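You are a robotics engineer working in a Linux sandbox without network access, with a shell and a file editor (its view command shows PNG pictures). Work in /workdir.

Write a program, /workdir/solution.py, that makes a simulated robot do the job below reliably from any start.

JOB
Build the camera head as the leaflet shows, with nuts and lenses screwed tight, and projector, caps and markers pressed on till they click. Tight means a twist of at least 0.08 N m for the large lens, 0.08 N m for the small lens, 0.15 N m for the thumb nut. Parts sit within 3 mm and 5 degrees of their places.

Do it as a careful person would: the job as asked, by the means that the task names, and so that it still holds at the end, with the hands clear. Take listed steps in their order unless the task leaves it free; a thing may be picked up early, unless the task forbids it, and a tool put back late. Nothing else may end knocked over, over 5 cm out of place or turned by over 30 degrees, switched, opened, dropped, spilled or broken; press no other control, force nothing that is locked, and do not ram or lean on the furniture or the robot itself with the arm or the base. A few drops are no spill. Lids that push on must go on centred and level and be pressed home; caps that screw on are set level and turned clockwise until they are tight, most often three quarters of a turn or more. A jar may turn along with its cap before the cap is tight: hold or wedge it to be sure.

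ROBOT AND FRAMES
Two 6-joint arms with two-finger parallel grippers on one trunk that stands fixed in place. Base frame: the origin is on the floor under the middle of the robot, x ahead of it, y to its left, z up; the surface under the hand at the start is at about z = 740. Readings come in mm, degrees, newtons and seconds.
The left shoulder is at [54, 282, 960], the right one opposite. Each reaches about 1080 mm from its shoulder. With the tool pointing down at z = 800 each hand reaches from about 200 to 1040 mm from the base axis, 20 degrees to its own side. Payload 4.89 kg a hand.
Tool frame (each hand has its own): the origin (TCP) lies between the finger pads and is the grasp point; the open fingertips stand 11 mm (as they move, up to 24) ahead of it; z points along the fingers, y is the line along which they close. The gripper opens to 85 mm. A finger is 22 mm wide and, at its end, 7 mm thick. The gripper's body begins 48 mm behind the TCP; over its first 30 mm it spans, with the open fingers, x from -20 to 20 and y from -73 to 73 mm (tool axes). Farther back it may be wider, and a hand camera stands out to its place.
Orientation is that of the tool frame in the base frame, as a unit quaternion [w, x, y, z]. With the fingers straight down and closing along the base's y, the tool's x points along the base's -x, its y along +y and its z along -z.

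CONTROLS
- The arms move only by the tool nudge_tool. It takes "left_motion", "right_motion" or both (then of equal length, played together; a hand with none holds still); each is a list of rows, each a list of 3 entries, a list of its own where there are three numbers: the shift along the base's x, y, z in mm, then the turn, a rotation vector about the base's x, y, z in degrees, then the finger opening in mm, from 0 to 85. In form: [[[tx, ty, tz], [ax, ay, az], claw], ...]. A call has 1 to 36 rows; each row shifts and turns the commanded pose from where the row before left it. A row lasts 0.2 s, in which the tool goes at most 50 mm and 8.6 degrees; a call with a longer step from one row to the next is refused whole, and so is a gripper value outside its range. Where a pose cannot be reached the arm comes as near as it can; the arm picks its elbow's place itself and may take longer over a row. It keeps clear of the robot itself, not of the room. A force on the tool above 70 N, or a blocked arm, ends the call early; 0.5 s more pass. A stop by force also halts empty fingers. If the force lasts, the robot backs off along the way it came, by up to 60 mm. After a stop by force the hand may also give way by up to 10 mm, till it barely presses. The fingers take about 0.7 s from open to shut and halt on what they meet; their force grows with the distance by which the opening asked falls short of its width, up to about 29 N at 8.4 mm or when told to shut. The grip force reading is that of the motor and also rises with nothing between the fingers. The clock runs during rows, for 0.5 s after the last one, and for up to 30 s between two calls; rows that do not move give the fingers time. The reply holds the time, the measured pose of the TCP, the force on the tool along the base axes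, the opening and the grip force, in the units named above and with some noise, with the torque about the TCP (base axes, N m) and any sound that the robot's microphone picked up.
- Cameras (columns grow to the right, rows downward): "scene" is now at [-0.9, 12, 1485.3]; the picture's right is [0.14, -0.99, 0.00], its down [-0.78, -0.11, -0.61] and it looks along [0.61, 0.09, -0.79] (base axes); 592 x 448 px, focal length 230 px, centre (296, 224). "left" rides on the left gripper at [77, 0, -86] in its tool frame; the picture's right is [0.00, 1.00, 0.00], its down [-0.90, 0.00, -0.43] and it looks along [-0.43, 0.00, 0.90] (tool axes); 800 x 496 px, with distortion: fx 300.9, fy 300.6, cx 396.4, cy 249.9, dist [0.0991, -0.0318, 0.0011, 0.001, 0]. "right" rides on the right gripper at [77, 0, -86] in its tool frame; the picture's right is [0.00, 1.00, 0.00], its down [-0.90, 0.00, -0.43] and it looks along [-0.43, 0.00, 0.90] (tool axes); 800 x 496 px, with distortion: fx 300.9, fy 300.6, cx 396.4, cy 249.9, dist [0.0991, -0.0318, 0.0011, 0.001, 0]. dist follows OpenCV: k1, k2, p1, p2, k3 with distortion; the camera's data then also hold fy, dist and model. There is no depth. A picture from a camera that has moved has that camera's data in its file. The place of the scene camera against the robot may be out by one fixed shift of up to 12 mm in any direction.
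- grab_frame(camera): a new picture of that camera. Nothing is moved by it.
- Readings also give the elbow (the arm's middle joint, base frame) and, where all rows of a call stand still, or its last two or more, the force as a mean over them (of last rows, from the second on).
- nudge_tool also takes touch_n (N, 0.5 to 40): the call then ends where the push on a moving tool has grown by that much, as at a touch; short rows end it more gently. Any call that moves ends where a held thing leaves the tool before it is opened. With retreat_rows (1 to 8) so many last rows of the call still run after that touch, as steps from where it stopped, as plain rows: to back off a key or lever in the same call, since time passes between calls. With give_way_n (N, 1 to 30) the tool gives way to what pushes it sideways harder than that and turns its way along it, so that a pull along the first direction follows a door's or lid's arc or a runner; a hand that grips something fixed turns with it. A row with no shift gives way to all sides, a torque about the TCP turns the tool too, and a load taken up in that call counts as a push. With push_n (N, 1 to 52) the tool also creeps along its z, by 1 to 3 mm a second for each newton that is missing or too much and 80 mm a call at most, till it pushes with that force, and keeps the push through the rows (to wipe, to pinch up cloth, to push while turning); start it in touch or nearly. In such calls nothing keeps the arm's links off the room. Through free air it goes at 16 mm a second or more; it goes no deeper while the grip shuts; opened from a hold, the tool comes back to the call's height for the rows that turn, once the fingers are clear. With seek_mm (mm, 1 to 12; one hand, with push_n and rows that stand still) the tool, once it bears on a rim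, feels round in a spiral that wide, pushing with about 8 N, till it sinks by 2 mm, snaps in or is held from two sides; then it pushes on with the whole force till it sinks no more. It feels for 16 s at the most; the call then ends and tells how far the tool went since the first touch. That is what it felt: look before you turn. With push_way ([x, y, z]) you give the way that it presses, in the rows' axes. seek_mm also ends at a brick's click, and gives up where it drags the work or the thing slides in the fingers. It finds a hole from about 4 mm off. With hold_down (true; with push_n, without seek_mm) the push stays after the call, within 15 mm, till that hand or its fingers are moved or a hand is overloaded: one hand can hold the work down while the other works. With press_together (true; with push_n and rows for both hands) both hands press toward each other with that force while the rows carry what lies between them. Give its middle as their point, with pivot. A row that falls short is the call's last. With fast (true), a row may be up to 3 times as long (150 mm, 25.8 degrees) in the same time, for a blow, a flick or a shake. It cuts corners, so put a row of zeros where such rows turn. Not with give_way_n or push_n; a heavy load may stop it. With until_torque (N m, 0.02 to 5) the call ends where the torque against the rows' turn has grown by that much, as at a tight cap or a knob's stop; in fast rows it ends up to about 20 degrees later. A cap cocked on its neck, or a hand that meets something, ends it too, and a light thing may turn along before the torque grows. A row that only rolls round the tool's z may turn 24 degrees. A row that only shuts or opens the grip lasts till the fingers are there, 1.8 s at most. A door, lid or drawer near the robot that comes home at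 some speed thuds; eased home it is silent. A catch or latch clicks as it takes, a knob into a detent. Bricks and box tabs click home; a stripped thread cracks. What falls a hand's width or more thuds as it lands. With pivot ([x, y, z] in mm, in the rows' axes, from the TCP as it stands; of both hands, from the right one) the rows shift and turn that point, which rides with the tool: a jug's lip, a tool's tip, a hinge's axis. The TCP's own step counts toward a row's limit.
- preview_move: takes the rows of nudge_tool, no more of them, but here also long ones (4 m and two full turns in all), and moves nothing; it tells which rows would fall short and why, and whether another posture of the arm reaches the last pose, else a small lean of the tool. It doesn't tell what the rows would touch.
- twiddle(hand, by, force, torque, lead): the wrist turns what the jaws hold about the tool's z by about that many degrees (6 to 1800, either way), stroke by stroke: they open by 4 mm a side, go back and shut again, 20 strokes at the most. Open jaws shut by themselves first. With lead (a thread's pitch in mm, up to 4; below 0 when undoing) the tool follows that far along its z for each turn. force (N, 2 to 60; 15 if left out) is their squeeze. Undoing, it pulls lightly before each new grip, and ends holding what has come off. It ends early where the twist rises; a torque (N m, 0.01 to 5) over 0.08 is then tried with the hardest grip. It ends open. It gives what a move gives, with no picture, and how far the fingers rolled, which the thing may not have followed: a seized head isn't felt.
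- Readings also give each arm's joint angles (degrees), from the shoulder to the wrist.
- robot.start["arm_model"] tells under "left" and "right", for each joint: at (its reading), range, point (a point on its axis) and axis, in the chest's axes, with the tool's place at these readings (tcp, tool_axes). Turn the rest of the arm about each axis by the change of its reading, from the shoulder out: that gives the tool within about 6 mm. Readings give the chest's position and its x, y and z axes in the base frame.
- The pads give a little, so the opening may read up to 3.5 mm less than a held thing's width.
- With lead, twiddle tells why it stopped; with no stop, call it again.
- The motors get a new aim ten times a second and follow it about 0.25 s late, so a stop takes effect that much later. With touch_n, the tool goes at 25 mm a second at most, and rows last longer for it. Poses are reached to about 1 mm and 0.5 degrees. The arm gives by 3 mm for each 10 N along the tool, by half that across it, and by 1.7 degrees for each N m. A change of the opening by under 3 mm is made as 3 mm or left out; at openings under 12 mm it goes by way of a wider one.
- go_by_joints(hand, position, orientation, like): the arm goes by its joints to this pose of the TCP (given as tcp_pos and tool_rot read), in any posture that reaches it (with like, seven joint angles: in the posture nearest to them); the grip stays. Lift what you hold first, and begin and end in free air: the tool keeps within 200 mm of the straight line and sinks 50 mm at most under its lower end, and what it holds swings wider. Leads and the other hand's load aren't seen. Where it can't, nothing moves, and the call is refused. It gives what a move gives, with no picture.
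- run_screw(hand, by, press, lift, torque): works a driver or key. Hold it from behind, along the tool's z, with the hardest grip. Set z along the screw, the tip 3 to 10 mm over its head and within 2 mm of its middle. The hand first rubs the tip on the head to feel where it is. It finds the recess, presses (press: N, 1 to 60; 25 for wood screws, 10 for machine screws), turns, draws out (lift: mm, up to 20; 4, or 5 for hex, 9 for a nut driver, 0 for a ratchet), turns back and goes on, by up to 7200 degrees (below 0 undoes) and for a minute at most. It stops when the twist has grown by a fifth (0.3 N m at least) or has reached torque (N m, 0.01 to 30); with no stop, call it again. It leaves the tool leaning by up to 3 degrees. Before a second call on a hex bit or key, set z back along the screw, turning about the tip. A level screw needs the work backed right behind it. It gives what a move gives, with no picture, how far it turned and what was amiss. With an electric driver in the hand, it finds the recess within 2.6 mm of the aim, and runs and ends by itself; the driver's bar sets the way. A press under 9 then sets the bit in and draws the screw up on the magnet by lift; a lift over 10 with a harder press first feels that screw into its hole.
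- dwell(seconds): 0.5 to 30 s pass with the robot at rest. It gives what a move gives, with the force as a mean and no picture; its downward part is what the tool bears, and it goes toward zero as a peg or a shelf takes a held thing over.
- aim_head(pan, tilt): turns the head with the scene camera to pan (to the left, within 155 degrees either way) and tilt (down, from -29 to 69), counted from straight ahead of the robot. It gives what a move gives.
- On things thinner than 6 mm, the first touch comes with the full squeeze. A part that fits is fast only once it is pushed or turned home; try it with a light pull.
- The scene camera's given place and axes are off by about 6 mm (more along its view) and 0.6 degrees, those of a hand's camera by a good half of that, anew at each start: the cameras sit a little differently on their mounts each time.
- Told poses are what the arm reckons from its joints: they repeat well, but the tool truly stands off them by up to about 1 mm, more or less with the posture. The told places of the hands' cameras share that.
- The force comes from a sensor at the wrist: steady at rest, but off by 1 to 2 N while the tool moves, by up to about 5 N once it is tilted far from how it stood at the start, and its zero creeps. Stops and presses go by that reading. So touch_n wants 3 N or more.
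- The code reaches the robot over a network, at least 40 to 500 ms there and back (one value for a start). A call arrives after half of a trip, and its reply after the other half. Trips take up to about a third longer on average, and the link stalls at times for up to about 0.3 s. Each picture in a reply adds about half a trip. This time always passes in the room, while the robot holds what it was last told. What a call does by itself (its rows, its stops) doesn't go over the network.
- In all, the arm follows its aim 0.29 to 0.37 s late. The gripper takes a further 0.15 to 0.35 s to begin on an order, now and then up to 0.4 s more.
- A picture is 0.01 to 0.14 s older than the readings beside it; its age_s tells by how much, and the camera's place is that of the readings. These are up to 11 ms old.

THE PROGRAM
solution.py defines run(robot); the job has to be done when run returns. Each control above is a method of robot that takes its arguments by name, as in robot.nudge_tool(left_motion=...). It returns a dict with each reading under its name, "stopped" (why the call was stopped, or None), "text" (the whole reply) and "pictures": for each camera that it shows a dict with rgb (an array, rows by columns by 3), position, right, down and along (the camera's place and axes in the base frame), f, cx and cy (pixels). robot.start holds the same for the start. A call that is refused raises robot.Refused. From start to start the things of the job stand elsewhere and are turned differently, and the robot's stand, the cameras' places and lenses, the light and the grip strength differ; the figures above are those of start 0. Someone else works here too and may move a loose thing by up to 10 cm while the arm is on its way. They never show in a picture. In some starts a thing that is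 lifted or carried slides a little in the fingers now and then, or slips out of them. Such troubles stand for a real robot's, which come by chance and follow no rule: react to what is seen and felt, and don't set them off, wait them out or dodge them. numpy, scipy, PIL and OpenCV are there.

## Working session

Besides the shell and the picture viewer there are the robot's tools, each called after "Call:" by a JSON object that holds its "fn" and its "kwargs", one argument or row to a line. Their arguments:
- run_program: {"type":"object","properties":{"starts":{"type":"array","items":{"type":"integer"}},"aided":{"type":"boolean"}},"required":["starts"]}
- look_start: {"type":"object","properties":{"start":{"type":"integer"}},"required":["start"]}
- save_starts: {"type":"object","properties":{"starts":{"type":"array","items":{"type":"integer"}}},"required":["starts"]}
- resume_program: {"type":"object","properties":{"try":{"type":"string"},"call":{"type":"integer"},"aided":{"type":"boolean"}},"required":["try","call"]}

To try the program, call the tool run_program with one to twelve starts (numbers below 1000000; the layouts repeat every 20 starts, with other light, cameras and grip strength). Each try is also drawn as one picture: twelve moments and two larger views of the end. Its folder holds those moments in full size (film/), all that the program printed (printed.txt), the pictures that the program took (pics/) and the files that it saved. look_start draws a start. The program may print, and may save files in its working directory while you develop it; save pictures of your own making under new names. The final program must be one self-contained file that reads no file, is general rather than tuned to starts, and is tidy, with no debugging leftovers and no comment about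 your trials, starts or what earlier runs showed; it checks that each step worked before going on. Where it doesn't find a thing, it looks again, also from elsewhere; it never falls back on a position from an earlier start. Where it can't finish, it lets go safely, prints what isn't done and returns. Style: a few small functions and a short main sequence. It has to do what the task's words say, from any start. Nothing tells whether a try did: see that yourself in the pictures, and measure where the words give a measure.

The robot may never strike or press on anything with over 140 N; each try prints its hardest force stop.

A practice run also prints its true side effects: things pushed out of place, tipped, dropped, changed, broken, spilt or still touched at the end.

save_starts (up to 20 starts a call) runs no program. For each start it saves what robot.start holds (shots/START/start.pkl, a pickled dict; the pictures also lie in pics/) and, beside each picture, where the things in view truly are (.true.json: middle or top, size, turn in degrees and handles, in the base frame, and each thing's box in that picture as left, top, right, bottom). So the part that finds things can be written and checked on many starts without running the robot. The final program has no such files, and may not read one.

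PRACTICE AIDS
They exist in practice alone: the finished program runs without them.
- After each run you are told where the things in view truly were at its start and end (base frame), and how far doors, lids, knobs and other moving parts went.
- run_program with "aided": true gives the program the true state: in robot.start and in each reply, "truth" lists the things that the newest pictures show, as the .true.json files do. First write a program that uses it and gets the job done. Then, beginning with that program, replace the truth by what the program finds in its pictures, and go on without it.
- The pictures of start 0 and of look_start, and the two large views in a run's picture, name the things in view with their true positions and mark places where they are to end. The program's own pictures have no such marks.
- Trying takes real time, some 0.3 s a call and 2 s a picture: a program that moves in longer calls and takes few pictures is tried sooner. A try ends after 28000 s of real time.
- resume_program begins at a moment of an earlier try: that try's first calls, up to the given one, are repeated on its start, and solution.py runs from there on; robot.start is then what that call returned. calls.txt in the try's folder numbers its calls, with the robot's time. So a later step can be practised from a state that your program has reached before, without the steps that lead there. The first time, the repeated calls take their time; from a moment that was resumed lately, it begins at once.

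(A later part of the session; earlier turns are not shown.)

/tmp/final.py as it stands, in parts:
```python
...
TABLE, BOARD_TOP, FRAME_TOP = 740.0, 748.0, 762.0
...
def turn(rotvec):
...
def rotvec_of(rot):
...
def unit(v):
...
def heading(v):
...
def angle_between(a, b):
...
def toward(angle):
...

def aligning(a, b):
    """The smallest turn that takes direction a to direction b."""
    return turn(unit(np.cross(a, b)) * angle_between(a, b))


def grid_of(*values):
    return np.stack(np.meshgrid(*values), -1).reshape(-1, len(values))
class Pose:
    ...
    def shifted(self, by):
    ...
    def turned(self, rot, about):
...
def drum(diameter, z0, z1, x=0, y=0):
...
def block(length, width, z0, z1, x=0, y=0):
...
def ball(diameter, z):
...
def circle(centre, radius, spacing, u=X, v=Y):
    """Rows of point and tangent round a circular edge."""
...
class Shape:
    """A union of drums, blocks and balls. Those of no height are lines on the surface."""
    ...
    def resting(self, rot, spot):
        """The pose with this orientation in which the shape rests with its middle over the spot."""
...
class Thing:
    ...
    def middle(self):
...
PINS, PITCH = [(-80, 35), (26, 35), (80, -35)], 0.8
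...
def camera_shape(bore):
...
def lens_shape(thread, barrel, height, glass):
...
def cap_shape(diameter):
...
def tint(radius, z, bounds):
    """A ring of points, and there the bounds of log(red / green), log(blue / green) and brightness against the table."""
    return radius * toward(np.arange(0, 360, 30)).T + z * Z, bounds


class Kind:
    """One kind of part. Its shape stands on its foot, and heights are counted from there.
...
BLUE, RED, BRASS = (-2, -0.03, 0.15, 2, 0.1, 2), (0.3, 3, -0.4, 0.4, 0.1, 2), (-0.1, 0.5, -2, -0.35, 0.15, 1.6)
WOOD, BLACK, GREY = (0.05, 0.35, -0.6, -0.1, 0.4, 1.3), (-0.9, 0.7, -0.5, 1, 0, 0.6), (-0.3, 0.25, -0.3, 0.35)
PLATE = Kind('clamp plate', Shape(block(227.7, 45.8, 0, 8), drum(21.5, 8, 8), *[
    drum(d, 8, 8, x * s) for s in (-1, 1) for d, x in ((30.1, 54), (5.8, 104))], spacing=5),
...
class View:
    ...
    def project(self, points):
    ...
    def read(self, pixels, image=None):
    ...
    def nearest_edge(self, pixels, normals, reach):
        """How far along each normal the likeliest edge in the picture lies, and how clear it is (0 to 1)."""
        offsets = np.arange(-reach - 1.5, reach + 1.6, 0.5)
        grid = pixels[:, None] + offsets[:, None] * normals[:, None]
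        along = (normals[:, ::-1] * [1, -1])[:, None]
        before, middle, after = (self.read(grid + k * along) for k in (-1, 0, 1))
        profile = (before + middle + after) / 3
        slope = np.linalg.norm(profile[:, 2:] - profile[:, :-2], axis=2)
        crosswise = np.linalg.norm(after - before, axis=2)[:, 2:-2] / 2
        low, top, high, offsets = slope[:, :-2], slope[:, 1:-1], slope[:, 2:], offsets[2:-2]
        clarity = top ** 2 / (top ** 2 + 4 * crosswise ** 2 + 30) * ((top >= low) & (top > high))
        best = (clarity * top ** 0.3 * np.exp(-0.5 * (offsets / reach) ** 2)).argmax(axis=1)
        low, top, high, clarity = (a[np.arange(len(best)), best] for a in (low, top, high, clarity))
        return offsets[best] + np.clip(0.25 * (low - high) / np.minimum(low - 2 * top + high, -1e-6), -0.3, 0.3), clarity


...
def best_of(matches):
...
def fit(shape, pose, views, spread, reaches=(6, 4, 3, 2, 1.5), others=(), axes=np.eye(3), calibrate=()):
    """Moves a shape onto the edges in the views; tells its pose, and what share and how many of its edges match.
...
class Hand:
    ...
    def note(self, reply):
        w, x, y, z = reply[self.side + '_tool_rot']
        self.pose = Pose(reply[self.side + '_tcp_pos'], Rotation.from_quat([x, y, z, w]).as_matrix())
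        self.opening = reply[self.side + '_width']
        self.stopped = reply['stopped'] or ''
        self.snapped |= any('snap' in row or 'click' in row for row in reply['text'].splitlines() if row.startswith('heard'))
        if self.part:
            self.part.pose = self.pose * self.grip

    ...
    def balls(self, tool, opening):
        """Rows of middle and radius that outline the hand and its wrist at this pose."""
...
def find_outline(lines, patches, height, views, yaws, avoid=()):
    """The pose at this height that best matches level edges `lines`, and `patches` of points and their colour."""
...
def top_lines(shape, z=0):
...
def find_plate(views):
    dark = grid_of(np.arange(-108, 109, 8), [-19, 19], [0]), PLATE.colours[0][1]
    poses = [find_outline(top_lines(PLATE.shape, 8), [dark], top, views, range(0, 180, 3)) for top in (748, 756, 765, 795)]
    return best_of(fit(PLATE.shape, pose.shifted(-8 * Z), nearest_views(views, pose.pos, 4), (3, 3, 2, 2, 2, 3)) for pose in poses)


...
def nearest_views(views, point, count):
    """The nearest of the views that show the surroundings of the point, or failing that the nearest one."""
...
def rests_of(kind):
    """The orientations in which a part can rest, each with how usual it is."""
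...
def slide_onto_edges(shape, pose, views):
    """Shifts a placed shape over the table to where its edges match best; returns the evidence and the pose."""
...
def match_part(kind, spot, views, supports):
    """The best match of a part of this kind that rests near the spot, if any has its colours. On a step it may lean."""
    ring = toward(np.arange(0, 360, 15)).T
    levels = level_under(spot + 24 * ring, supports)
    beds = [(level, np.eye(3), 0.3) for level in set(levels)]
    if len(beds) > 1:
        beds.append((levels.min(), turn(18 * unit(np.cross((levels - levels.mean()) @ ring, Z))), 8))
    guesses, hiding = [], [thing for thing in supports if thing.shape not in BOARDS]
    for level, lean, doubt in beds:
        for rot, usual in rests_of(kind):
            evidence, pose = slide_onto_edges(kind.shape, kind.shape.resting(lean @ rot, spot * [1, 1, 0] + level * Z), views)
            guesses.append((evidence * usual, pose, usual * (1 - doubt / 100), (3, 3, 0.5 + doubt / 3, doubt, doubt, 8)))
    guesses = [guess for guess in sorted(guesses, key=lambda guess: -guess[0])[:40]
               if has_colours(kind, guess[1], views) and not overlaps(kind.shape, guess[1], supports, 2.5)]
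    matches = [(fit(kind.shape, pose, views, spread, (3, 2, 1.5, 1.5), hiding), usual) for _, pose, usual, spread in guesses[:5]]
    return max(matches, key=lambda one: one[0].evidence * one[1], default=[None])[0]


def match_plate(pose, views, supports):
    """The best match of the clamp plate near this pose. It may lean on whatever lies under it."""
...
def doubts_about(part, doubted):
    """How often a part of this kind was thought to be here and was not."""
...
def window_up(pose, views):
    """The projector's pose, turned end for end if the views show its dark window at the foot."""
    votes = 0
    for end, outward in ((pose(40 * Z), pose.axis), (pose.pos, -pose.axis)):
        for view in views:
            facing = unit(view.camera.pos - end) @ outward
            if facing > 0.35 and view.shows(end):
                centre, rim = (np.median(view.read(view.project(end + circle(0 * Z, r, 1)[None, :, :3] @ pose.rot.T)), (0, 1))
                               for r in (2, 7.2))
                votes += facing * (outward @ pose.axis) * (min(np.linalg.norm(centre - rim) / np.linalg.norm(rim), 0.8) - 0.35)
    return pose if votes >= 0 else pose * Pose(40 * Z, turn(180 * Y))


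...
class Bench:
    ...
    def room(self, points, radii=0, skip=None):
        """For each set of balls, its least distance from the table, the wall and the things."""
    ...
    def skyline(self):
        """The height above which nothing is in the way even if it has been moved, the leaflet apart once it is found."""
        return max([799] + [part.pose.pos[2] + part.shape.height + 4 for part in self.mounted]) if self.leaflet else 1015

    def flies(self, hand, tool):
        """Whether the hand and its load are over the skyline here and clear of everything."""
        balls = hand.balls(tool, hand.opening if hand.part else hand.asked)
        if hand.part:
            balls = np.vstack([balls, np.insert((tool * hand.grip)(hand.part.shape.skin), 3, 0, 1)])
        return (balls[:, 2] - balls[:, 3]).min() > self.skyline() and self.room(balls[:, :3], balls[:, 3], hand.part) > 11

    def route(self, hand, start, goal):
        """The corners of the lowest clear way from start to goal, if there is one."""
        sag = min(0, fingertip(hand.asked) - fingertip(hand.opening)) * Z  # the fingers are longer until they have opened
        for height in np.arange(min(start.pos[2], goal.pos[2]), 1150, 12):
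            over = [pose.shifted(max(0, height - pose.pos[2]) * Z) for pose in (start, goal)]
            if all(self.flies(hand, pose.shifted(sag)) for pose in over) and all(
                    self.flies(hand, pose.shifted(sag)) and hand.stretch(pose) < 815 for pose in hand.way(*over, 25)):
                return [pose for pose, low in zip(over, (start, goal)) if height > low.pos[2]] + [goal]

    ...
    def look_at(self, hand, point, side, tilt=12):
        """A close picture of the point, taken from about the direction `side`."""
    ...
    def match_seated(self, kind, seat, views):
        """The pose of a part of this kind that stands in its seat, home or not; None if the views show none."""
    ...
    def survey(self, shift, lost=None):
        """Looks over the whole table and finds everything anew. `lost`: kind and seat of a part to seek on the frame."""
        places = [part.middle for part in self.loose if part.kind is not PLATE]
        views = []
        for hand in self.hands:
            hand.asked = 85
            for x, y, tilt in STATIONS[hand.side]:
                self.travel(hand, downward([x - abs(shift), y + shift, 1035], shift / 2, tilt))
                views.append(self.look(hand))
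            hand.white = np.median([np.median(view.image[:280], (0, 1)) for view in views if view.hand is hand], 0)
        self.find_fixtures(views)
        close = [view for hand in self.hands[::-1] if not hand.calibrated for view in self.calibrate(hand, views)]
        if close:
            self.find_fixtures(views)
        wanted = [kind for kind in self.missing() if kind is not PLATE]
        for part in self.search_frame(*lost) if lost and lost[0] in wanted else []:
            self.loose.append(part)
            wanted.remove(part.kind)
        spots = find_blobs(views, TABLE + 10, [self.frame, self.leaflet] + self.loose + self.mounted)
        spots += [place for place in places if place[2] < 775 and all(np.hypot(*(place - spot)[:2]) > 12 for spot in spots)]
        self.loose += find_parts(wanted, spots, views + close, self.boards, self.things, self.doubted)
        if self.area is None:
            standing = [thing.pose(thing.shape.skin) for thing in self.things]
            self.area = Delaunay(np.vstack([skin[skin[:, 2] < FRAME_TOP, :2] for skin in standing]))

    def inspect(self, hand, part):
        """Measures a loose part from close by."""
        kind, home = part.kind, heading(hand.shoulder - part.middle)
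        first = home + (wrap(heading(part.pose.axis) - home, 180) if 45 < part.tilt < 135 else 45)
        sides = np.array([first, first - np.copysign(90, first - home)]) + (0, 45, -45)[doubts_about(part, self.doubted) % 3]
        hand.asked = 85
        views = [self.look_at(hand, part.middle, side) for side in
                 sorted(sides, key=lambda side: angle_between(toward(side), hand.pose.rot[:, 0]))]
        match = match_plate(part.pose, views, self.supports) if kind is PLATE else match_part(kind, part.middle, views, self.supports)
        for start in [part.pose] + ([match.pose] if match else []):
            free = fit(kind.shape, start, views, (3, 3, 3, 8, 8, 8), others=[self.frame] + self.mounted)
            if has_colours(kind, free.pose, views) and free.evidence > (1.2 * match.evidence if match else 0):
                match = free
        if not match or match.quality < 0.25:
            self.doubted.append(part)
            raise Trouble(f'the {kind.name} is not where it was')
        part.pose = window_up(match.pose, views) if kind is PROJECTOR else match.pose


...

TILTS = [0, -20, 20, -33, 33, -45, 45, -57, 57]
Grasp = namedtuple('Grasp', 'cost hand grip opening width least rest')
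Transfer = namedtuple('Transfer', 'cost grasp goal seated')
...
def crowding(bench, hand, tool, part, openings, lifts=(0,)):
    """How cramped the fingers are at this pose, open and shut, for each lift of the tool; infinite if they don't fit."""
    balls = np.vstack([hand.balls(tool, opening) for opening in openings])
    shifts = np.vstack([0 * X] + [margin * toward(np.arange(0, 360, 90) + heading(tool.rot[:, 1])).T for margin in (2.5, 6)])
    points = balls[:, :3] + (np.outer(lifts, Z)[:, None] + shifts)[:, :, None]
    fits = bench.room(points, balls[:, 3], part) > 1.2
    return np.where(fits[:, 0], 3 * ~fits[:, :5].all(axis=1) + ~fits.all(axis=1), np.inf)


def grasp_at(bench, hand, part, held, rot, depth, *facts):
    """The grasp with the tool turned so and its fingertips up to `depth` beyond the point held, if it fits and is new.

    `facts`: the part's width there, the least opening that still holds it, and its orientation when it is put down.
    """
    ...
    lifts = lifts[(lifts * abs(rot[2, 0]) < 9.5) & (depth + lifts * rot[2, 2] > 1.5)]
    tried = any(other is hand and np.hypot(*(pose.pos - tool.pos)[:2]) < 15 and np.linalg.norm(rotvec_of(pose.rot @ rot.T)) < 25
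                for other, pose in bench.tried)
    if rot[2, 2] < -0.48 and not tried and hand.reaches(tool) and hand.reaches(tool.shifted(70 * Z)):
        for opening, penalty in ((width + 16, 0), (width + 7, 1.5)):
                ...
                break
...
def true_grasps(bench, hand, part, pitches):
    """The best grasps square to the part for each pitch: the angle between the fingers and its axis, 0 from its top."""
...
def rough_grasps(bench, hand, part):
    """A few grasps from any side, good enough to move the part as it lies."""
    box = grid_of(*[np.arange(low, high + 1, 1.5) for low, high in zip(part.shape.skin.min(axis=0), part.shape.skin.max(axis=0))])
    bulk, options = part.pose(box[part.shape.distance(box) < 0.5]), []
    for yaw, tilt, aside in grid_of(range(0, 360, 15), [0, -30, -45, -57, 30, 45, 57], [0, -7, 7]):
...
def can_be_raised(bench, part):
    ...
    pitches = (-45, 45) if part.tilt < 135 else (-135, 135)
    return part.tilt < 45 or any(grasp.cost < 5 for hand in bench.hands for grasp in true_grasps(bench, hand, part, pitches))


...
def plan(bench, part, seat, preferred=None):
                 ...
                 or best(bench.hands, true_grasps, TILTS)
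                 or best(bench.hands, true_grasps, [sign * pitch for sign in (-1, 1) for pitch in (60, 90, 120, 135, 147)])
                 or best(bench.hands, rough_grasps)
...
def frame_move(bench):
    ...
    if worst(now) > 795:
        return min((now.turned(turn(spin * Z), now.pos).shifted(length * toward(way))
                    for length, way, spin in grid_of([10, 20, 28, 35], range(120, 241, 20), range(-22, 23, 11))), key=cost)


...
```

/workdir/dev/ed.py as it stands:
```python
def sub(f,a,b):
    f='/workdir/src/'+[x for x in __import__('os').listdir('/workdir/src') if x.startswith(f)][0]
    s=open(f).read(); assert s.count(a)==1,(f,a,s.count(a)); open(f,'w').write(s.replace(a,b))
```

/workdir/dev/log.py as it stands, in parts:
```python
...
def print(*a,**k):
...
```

```bash
cd /workdir/dev && cp -r ../src ../keep/src_0530 && cat > e4.py <<'EOF'
from ed import sub
sub('a','''def aligning(a, b):
    """The smallest turn that takes direction a to direction b."""
    return turn(unit(np.cross(a, b)) * angle_between(a, b))


''','')
sub('b','''"""A ring of points, and there the bounds of log(red / green), log(blue / green) and brightness against the table."""''',
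 '''"""A ring of points, and the lower and upper bounds of the three `hues` there."""''')
s=open('../src/b_things.py').read()
i=s.index("PLATE = Kind(")
s=s[:i]+'''PLATE_HOLES = [drum(21.5, 8, 8)] + [drum(d, 8, 8, x * s) for s in (-1, 1) for d, x in ((30.1, 54), (5.8, 104))]
PLATE = Kind('clamp plate', Shape(block(227.7, 45.8, 0, 8), *PLATE_HOLES, spacing=5), [tint(17, 4, GREY + (0, 0.55))],
             hold=(46, 5, 0), seats=[(0, 0, 18)], entry=(15, 0), period=180)
PROJECTOR = Kind('dot projector', Shape(drum(20.1, 1, 39), drum(18.2, 0, 40)), [tint(6, 20, BRASS)],
                 hold=(20, 27, 20), seats=[(0, 0, -12)], entry=(12, 3), clicks=True)
KINDS = [  # in the leaflet's order
    Kind('blue camera', camera_shape(25.7), [tint(11, 16, BLUE)],
         hold=(29, 22, 16), seats=[(-54, 0, -12)], entry=(12, 0), period=90),
    Kind('red camera', camera_shape(17.2), [tint(11, 16, RED)],
         hold=(29, 22, 16), seats=[(54, 0, -12)], entry=(12, 0), period=90),
    PROJECTOR,
    PLATE,
    Kind('thumb nut', Shape(drum(14, 0, 3.5), drum(21.4, 3.5, 14), drum(5.3, 14, 14), drum(5.3, 0, 0), spacing=1.8),
         [tint(7, 9, GREY + (0.1, 3))],
         hold=(21.4, 8.7, 3), seats=[(-104, 0, 26), (104, 0, 26)], entry=(7, 5), torque=0.15),
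    Kind('large lens', lens_shape(25.4, 34.4, 40, 25.3), [tint(14.5, 33, BLACK)],
         hold=(34, 22, 15), seats=[(-54, 0, 25)], entry=(4, 3), torque=0.08),
    Kind('small lens', lens_shape(16.4, 28.3, 32, 19), [tint(11.5, 25, BLACK)],
         hold=(28, 16, 10), seats=[(54, 0, 25)], entry=(4, 3), torque=0.08),
    Kind('large lens cap', cap_shape(37), [tint(12, 7, GREY + (0.25, 1.3))],
         hold=(38, 6, 2), seats=[(-54, 0, 58)], entry=(7, 1.5), clicks=True),
    Kind('small lens cap', cap_shape(31), [tint(10, 7, GREY + (0.25, 1.3))],
         hold=(32, 6, 2), seats=[(54, 0, 50)], entry=(7, 1.5), clicks=True),
    Kind('tracking marker', Shape(drum(12.8, 0, 14), drum(5.7, 13, 27), ball(19.1, 35.4)),
         [tint(3.5, 7, BLACK), tint(4, 35, GREY + (0.4, 2))],
         hold=(19, 35.4, 27.5), seats=[(x, y, 0) for x, y in PINS], entry=(10, 1), lying=85, clicks=True)]
'''
open('../src/b_things.py','w').write(s)
sub('c','''        return offsets[best] + np.clip(0.25 * (low - high) / np.minimum(low - 2 * top + high, -1e-6), -0.3, 0.3), clarity
''','''        fraction = np.clip(0.25 * (low - high) / np.minimum(low - 2 * top + high, -1e-6), -0.3, 0.3)
        return offsets[best] + fraction, clarity
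''')
sub('d','''        self.snapped |= any('snap' in row or 'click' in row for row in reply['text'].splitlines() if row.startswith('heard'))
''','''        sounds = ' '.join(row for row in reply['text'].splitlines() if row.startswith('heard'))
        self.snapped |= 'snap' in sounds or 'click' in sounds
''')
sub('e','''    poses = [find_outline(top_lines(PLATE.shape, 8), [dark], top, views, range(0, 180, 3)) for top in (748, 756, 765, 795)]
    return best_of(fit(PLATE.shape, pose.shifted(-8 * Z), nearest_views(views, pose.pos, 4), (3, 3, 2, 2, 2, 3)) for pose in poses)
''','''    poses = [find_outline(top_lines(PLATE.shape, 8), [dark], TABLE + top, views, range(0, 180, 3))
             for top in (8, 16, 25, 55)]
    return best_of(fit(PLATE.shape, pose.shifted(-8 * Z), nearest_views(views, pose.pos, 4), (3, 3, 2, 2, 2, 3))
                   for pose in poses)
''')
sub('e','''    for level, lean, doubt in beds:
        for rot, usual in rests_of(kind):
            evidence, pose = slide_onto_edges(kind.shape, kind.shape.resting(lean @ rot, spot * [1, 1, 0] + level * Z), views)
            guesses.append((evidence * usual, pose, usual * (1 - doubt / 100), (3, 3, 0.5 + doubt / 3, doubt, doubt, 8)))
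''','''    for level, lean, doubt in beds:
        ground, spread = spot * [1, 1, 0] + level * Z, (3, 3, 0.5 + doubt / 3, doubt, doubt, 8)
        for rot, usual in rests_of(kind):
            evidence, pose = slide_onto_edges(kind.shape, kind.shape.resting(lean @ rot, ground), views)
            guesses.append((evidence * usual, pose, usual * (1 - doubt / 100), spread))
''')
sub('e','''    matches = [(fit(kind.shape, pose, views, spread, (3, 2, 1.5, 1.5), hiding), usual) for _, pose, usual, spread in guesses[:5]]
''','''    matches = [(fit(kind.shape, pose, views, spread, (3, 2, 1.5, 1.5), hiding), usual)
               for _, pose, usual, spread in guesses[:5]]
''')
sub('e','''                centre, rim = (np.median(view.read(view.project(end + circle(0 * Z, r, 1)[None, :, :3] @ pose.rot.T)), (0, 1))
                               for r in (2, 7.2))
                votes += facing * (outward @ pose.axis) * (min(np.linalg.norm(centre - rim) / np.linalg.norm(rim), 0.8) - 0.35)
''','''                rings = (end + circle(0 * Z, radius, 1)[None, :, :3] @ pose.rot.T for radius in (2, 7.2))
                centre, rim = (np.median(view.read(view.project(ring)), (0, 1)) for ring in rings)
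                contrast = min(np.linalg.norm(centre - rim) / np.linalg.norm(rim), 0.8)
                votes += facing * (outward @ pose.axis) * (contrast - 0.35)
''')
sub('f','''        """The height above which nothing is in the way even if it has been moved, the leaflet apart once it is found."""
        return max([799] + [part.pose.pos[2] + part.shape.height + 4 for part in self.mounted]) if self.leaflet else 1015
''','''        """The height above which nothing is in the way even if it is moved, the leaflet apart once it is found."""
        tops = [part.pose.pos[2] + part.shape.height + 4 for part in self.mounted]
        return max([TABLE + 59] + tops) if self.leaflet else TABLE + 275
''')
sub('f','''        return (balls[:, 2] - balls[:, 3]).min() > self.skyline() and self.room(balls[:, :3], balls[:, 3], hand.part) > 11
''','''        points, radii = balls[:, :3], balls[:, 3]
        return (points[:, 2] - radii).min() > self.skyline() and self.room(points, radii, hand.part) > 11
''')
sub('f','''# the fingers are longer until they have opened''','''# fingers are longer till they open''')
sub('f','''"""Looks over the whole table and finds everything anew. `lost`: kind and seat of a part to seek on the frame."""''',
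 '''"""Looks over the table and finds everything anew. `lost`: kind and seat of a part to seek on the frame."""''')
sub('f','''        spots += [place for place in places if place[2] < 775 and all(np.hypot(*(place - spot)[:2]) > 12 for spot in spots)]
''','''        spots += [place for place in places if all(np.hypot(*(place - spot)[:2]) > 12 for spot in spots)]
''')
sub('f','''        places = [part.middle for part in self.loose if part.kind is not PLATE]
''','''        places = [part.middle for part in self.loose if part.kind is not PLATE and part.middle[2] < TABLE + 35]
''')
sub('f','''        sides = np.array([first, first - np.copysign(90, first - home)]) + (0, 45, -45)[doubts_about(part, self.doubted) % 3]
''','''        change = (0, 45, -45)[doubts_about(part, self.doubted) % 3]
        sides = np.array([first, first - np.copysign(90, first - home)]) + change
''')
sub('f','''        match = match_plate(part.pose, views, self.supports) if kind is PLATE else match_part(kind, part.middle, views, self.supports)
''','''        match = (match_plate(part.pose, views, self.supports) if kind is PLATE
                 else match_part(kind, part.middle, views, self.supports))
''')
sub('g','''"""How cramped the fingers are at this pose, open and shut, for each lift of the tool; infinite if they don't fit."""''',
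 '''"""How cramped the fingers are here, open and shut, for each lift of the tool; infinite if they don't fit."""''')
sub('g','''    shifts = np.vstack([0 * X] + [margin * toward(np.arange(0, 360, 90) + heading(tool.rot[:, 1])).T for margin in (2.5, 6)])
''','''    sideways = toward(np.arange(0, 360, 90) + heading(tool.rot[:, 1])).T
    shifts = np.vstack([0 * X, 2.5 * sideways, 6 * sideways])
''')
sub('g','''    tried = any(other is hand and np.hypot(*(pose.pos - tool.pos)[:2]) < 15 and np.linalg.norm(rotvec_of(pose.rot @ rot.T)) < 25
                for other, pose in bench.tried)
''','''    tried = any(np.hypot(*(pose.pos - tool.pos)[:2]) < 15 and np.linalg.norm(rotvec_of(pose.rot @ rot.T)) < 25
                for other, pose in bench.tried if other is hand)
''')
sub('g','''    box = grid_of(*[np.arange(low, high + 1, 1.5) for low, high in zip(part.shape.skin.min(axis=0), part.shape.skin.max(axis=0))])
''','''    box = grid_of(*[np.arange(column.min(), column.max() + 1, 1.5) for column in part.shape.skin.T])
''')
sub('g','''    return part.tilt < 45 or any(grasp.cost < 5 for hand in bench.hands for grasp in true_grasps(bench, hand, part, pitches))
''','''    grasps = (grasp for hand in bench.hands for grasp in true_grasps(bench, hand, part, pitches))
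    return part.tilt < 45 or any(grasp.cost < 5 for grasp in grasps)
''')
sub('g','''[sign * pitch for sign in (-1, 1) for pitch in (60, 90, 120, 135, 147)])''','''QUARTER_TILTS)''')
sub('g','''TILTS = [0, -20, 20, -33, 33, -45, 45, -57, 57]
''','''TILTS = [0, -20, 20, -33, 33, -45, 45, -57, 57]  # grasps that leave a part upright
QUARTER_TILTS = [-60, -90, -120, -135, -147, 60, 90, 120, 135, 147]  # grasps that leave it lying
''')
sub('g','''        return min((now.turned(turn(spin * Z), now.pos).shifted(length * toward(way))
                    for length, way, spin in grid_of([10, 20, 28, 35], range(120, 241, 20), range(-22, 23, 11))), key=cost)
''','''        moves = grid_of([10, 20, 28, 35], range(120, 241, 20), range(-22, 23, 11))
        return min((now.turned(turn(spin * Z), now.pos).shifted(length * toward(way))
                    for length, way, spin in moves), key=cost)
''')
sub('h','''        hand.asked = 85
        pose = bench.match_seated(kind, seat, [bench.look_at(hand, part.middle, heading(hand.pose.rot[:, 0]) + off) for off in (0, 70)])
''','''        hand.asked = 85
        views = [bench.look_at(hand, part.middle, heading(hand.pose.rot[:, 0]) + off) for off in (0, 70)]
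        pose = bench.match_seated(kind, seat, views)
''')
EOF
python3 e4.py; cd ..; awk 'length>120{print FILENAME":"FNR": "$0}' src/*.py; cat src/*.py > /tmp/final.py; python3 -c "
import importlib.util
sp=importlib.util.spec_from_file_location('m','/tmp/final.py'); m=importlib.util.module_from_spec(sp); sp.loader.exec_module(m); print([k.name for k in m.KINDS])"; diff <(cat keep/src_0530/*.py) /tmp/final.py | grep -c '^[<>]'
```

```text
['blue camera', 'red camera', 'dot projector', 'clamp plate', 'thumb nut', 'large lens', 'small lens', 'large lens cap', 'small lens cap', 'tracking marker']
117
```

```bash
cd /workdir/dev && python3 - <<'EOF'
from ed import sub
sub('h',"float(reply['fingers rolled'])","float(reply.get('fingers rolled', 0))")
EOF
cd .. && cat src/*.py > solution.py && cp solution.py keep/v030_clean.py && python3 -m py_compile solution.py; cd dev && timeout 500 python3 t8.py 2>&1 | tail -8 | cut -c1-200
```

```text
rR0:0.3@[575. 100.] > r0:2.4@[660.  67.] 16.560888051986694
tight 15 False 0.9 15s
tight- 15 False 0.5 15s
lean 15 False 0.8 13s
steep the clamp plate is out of reach 14s
ontop 46 True 0.6 1s
ontop2 53.87295588329299 False 7.7 11s
across 46 True 0.6 1s
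```

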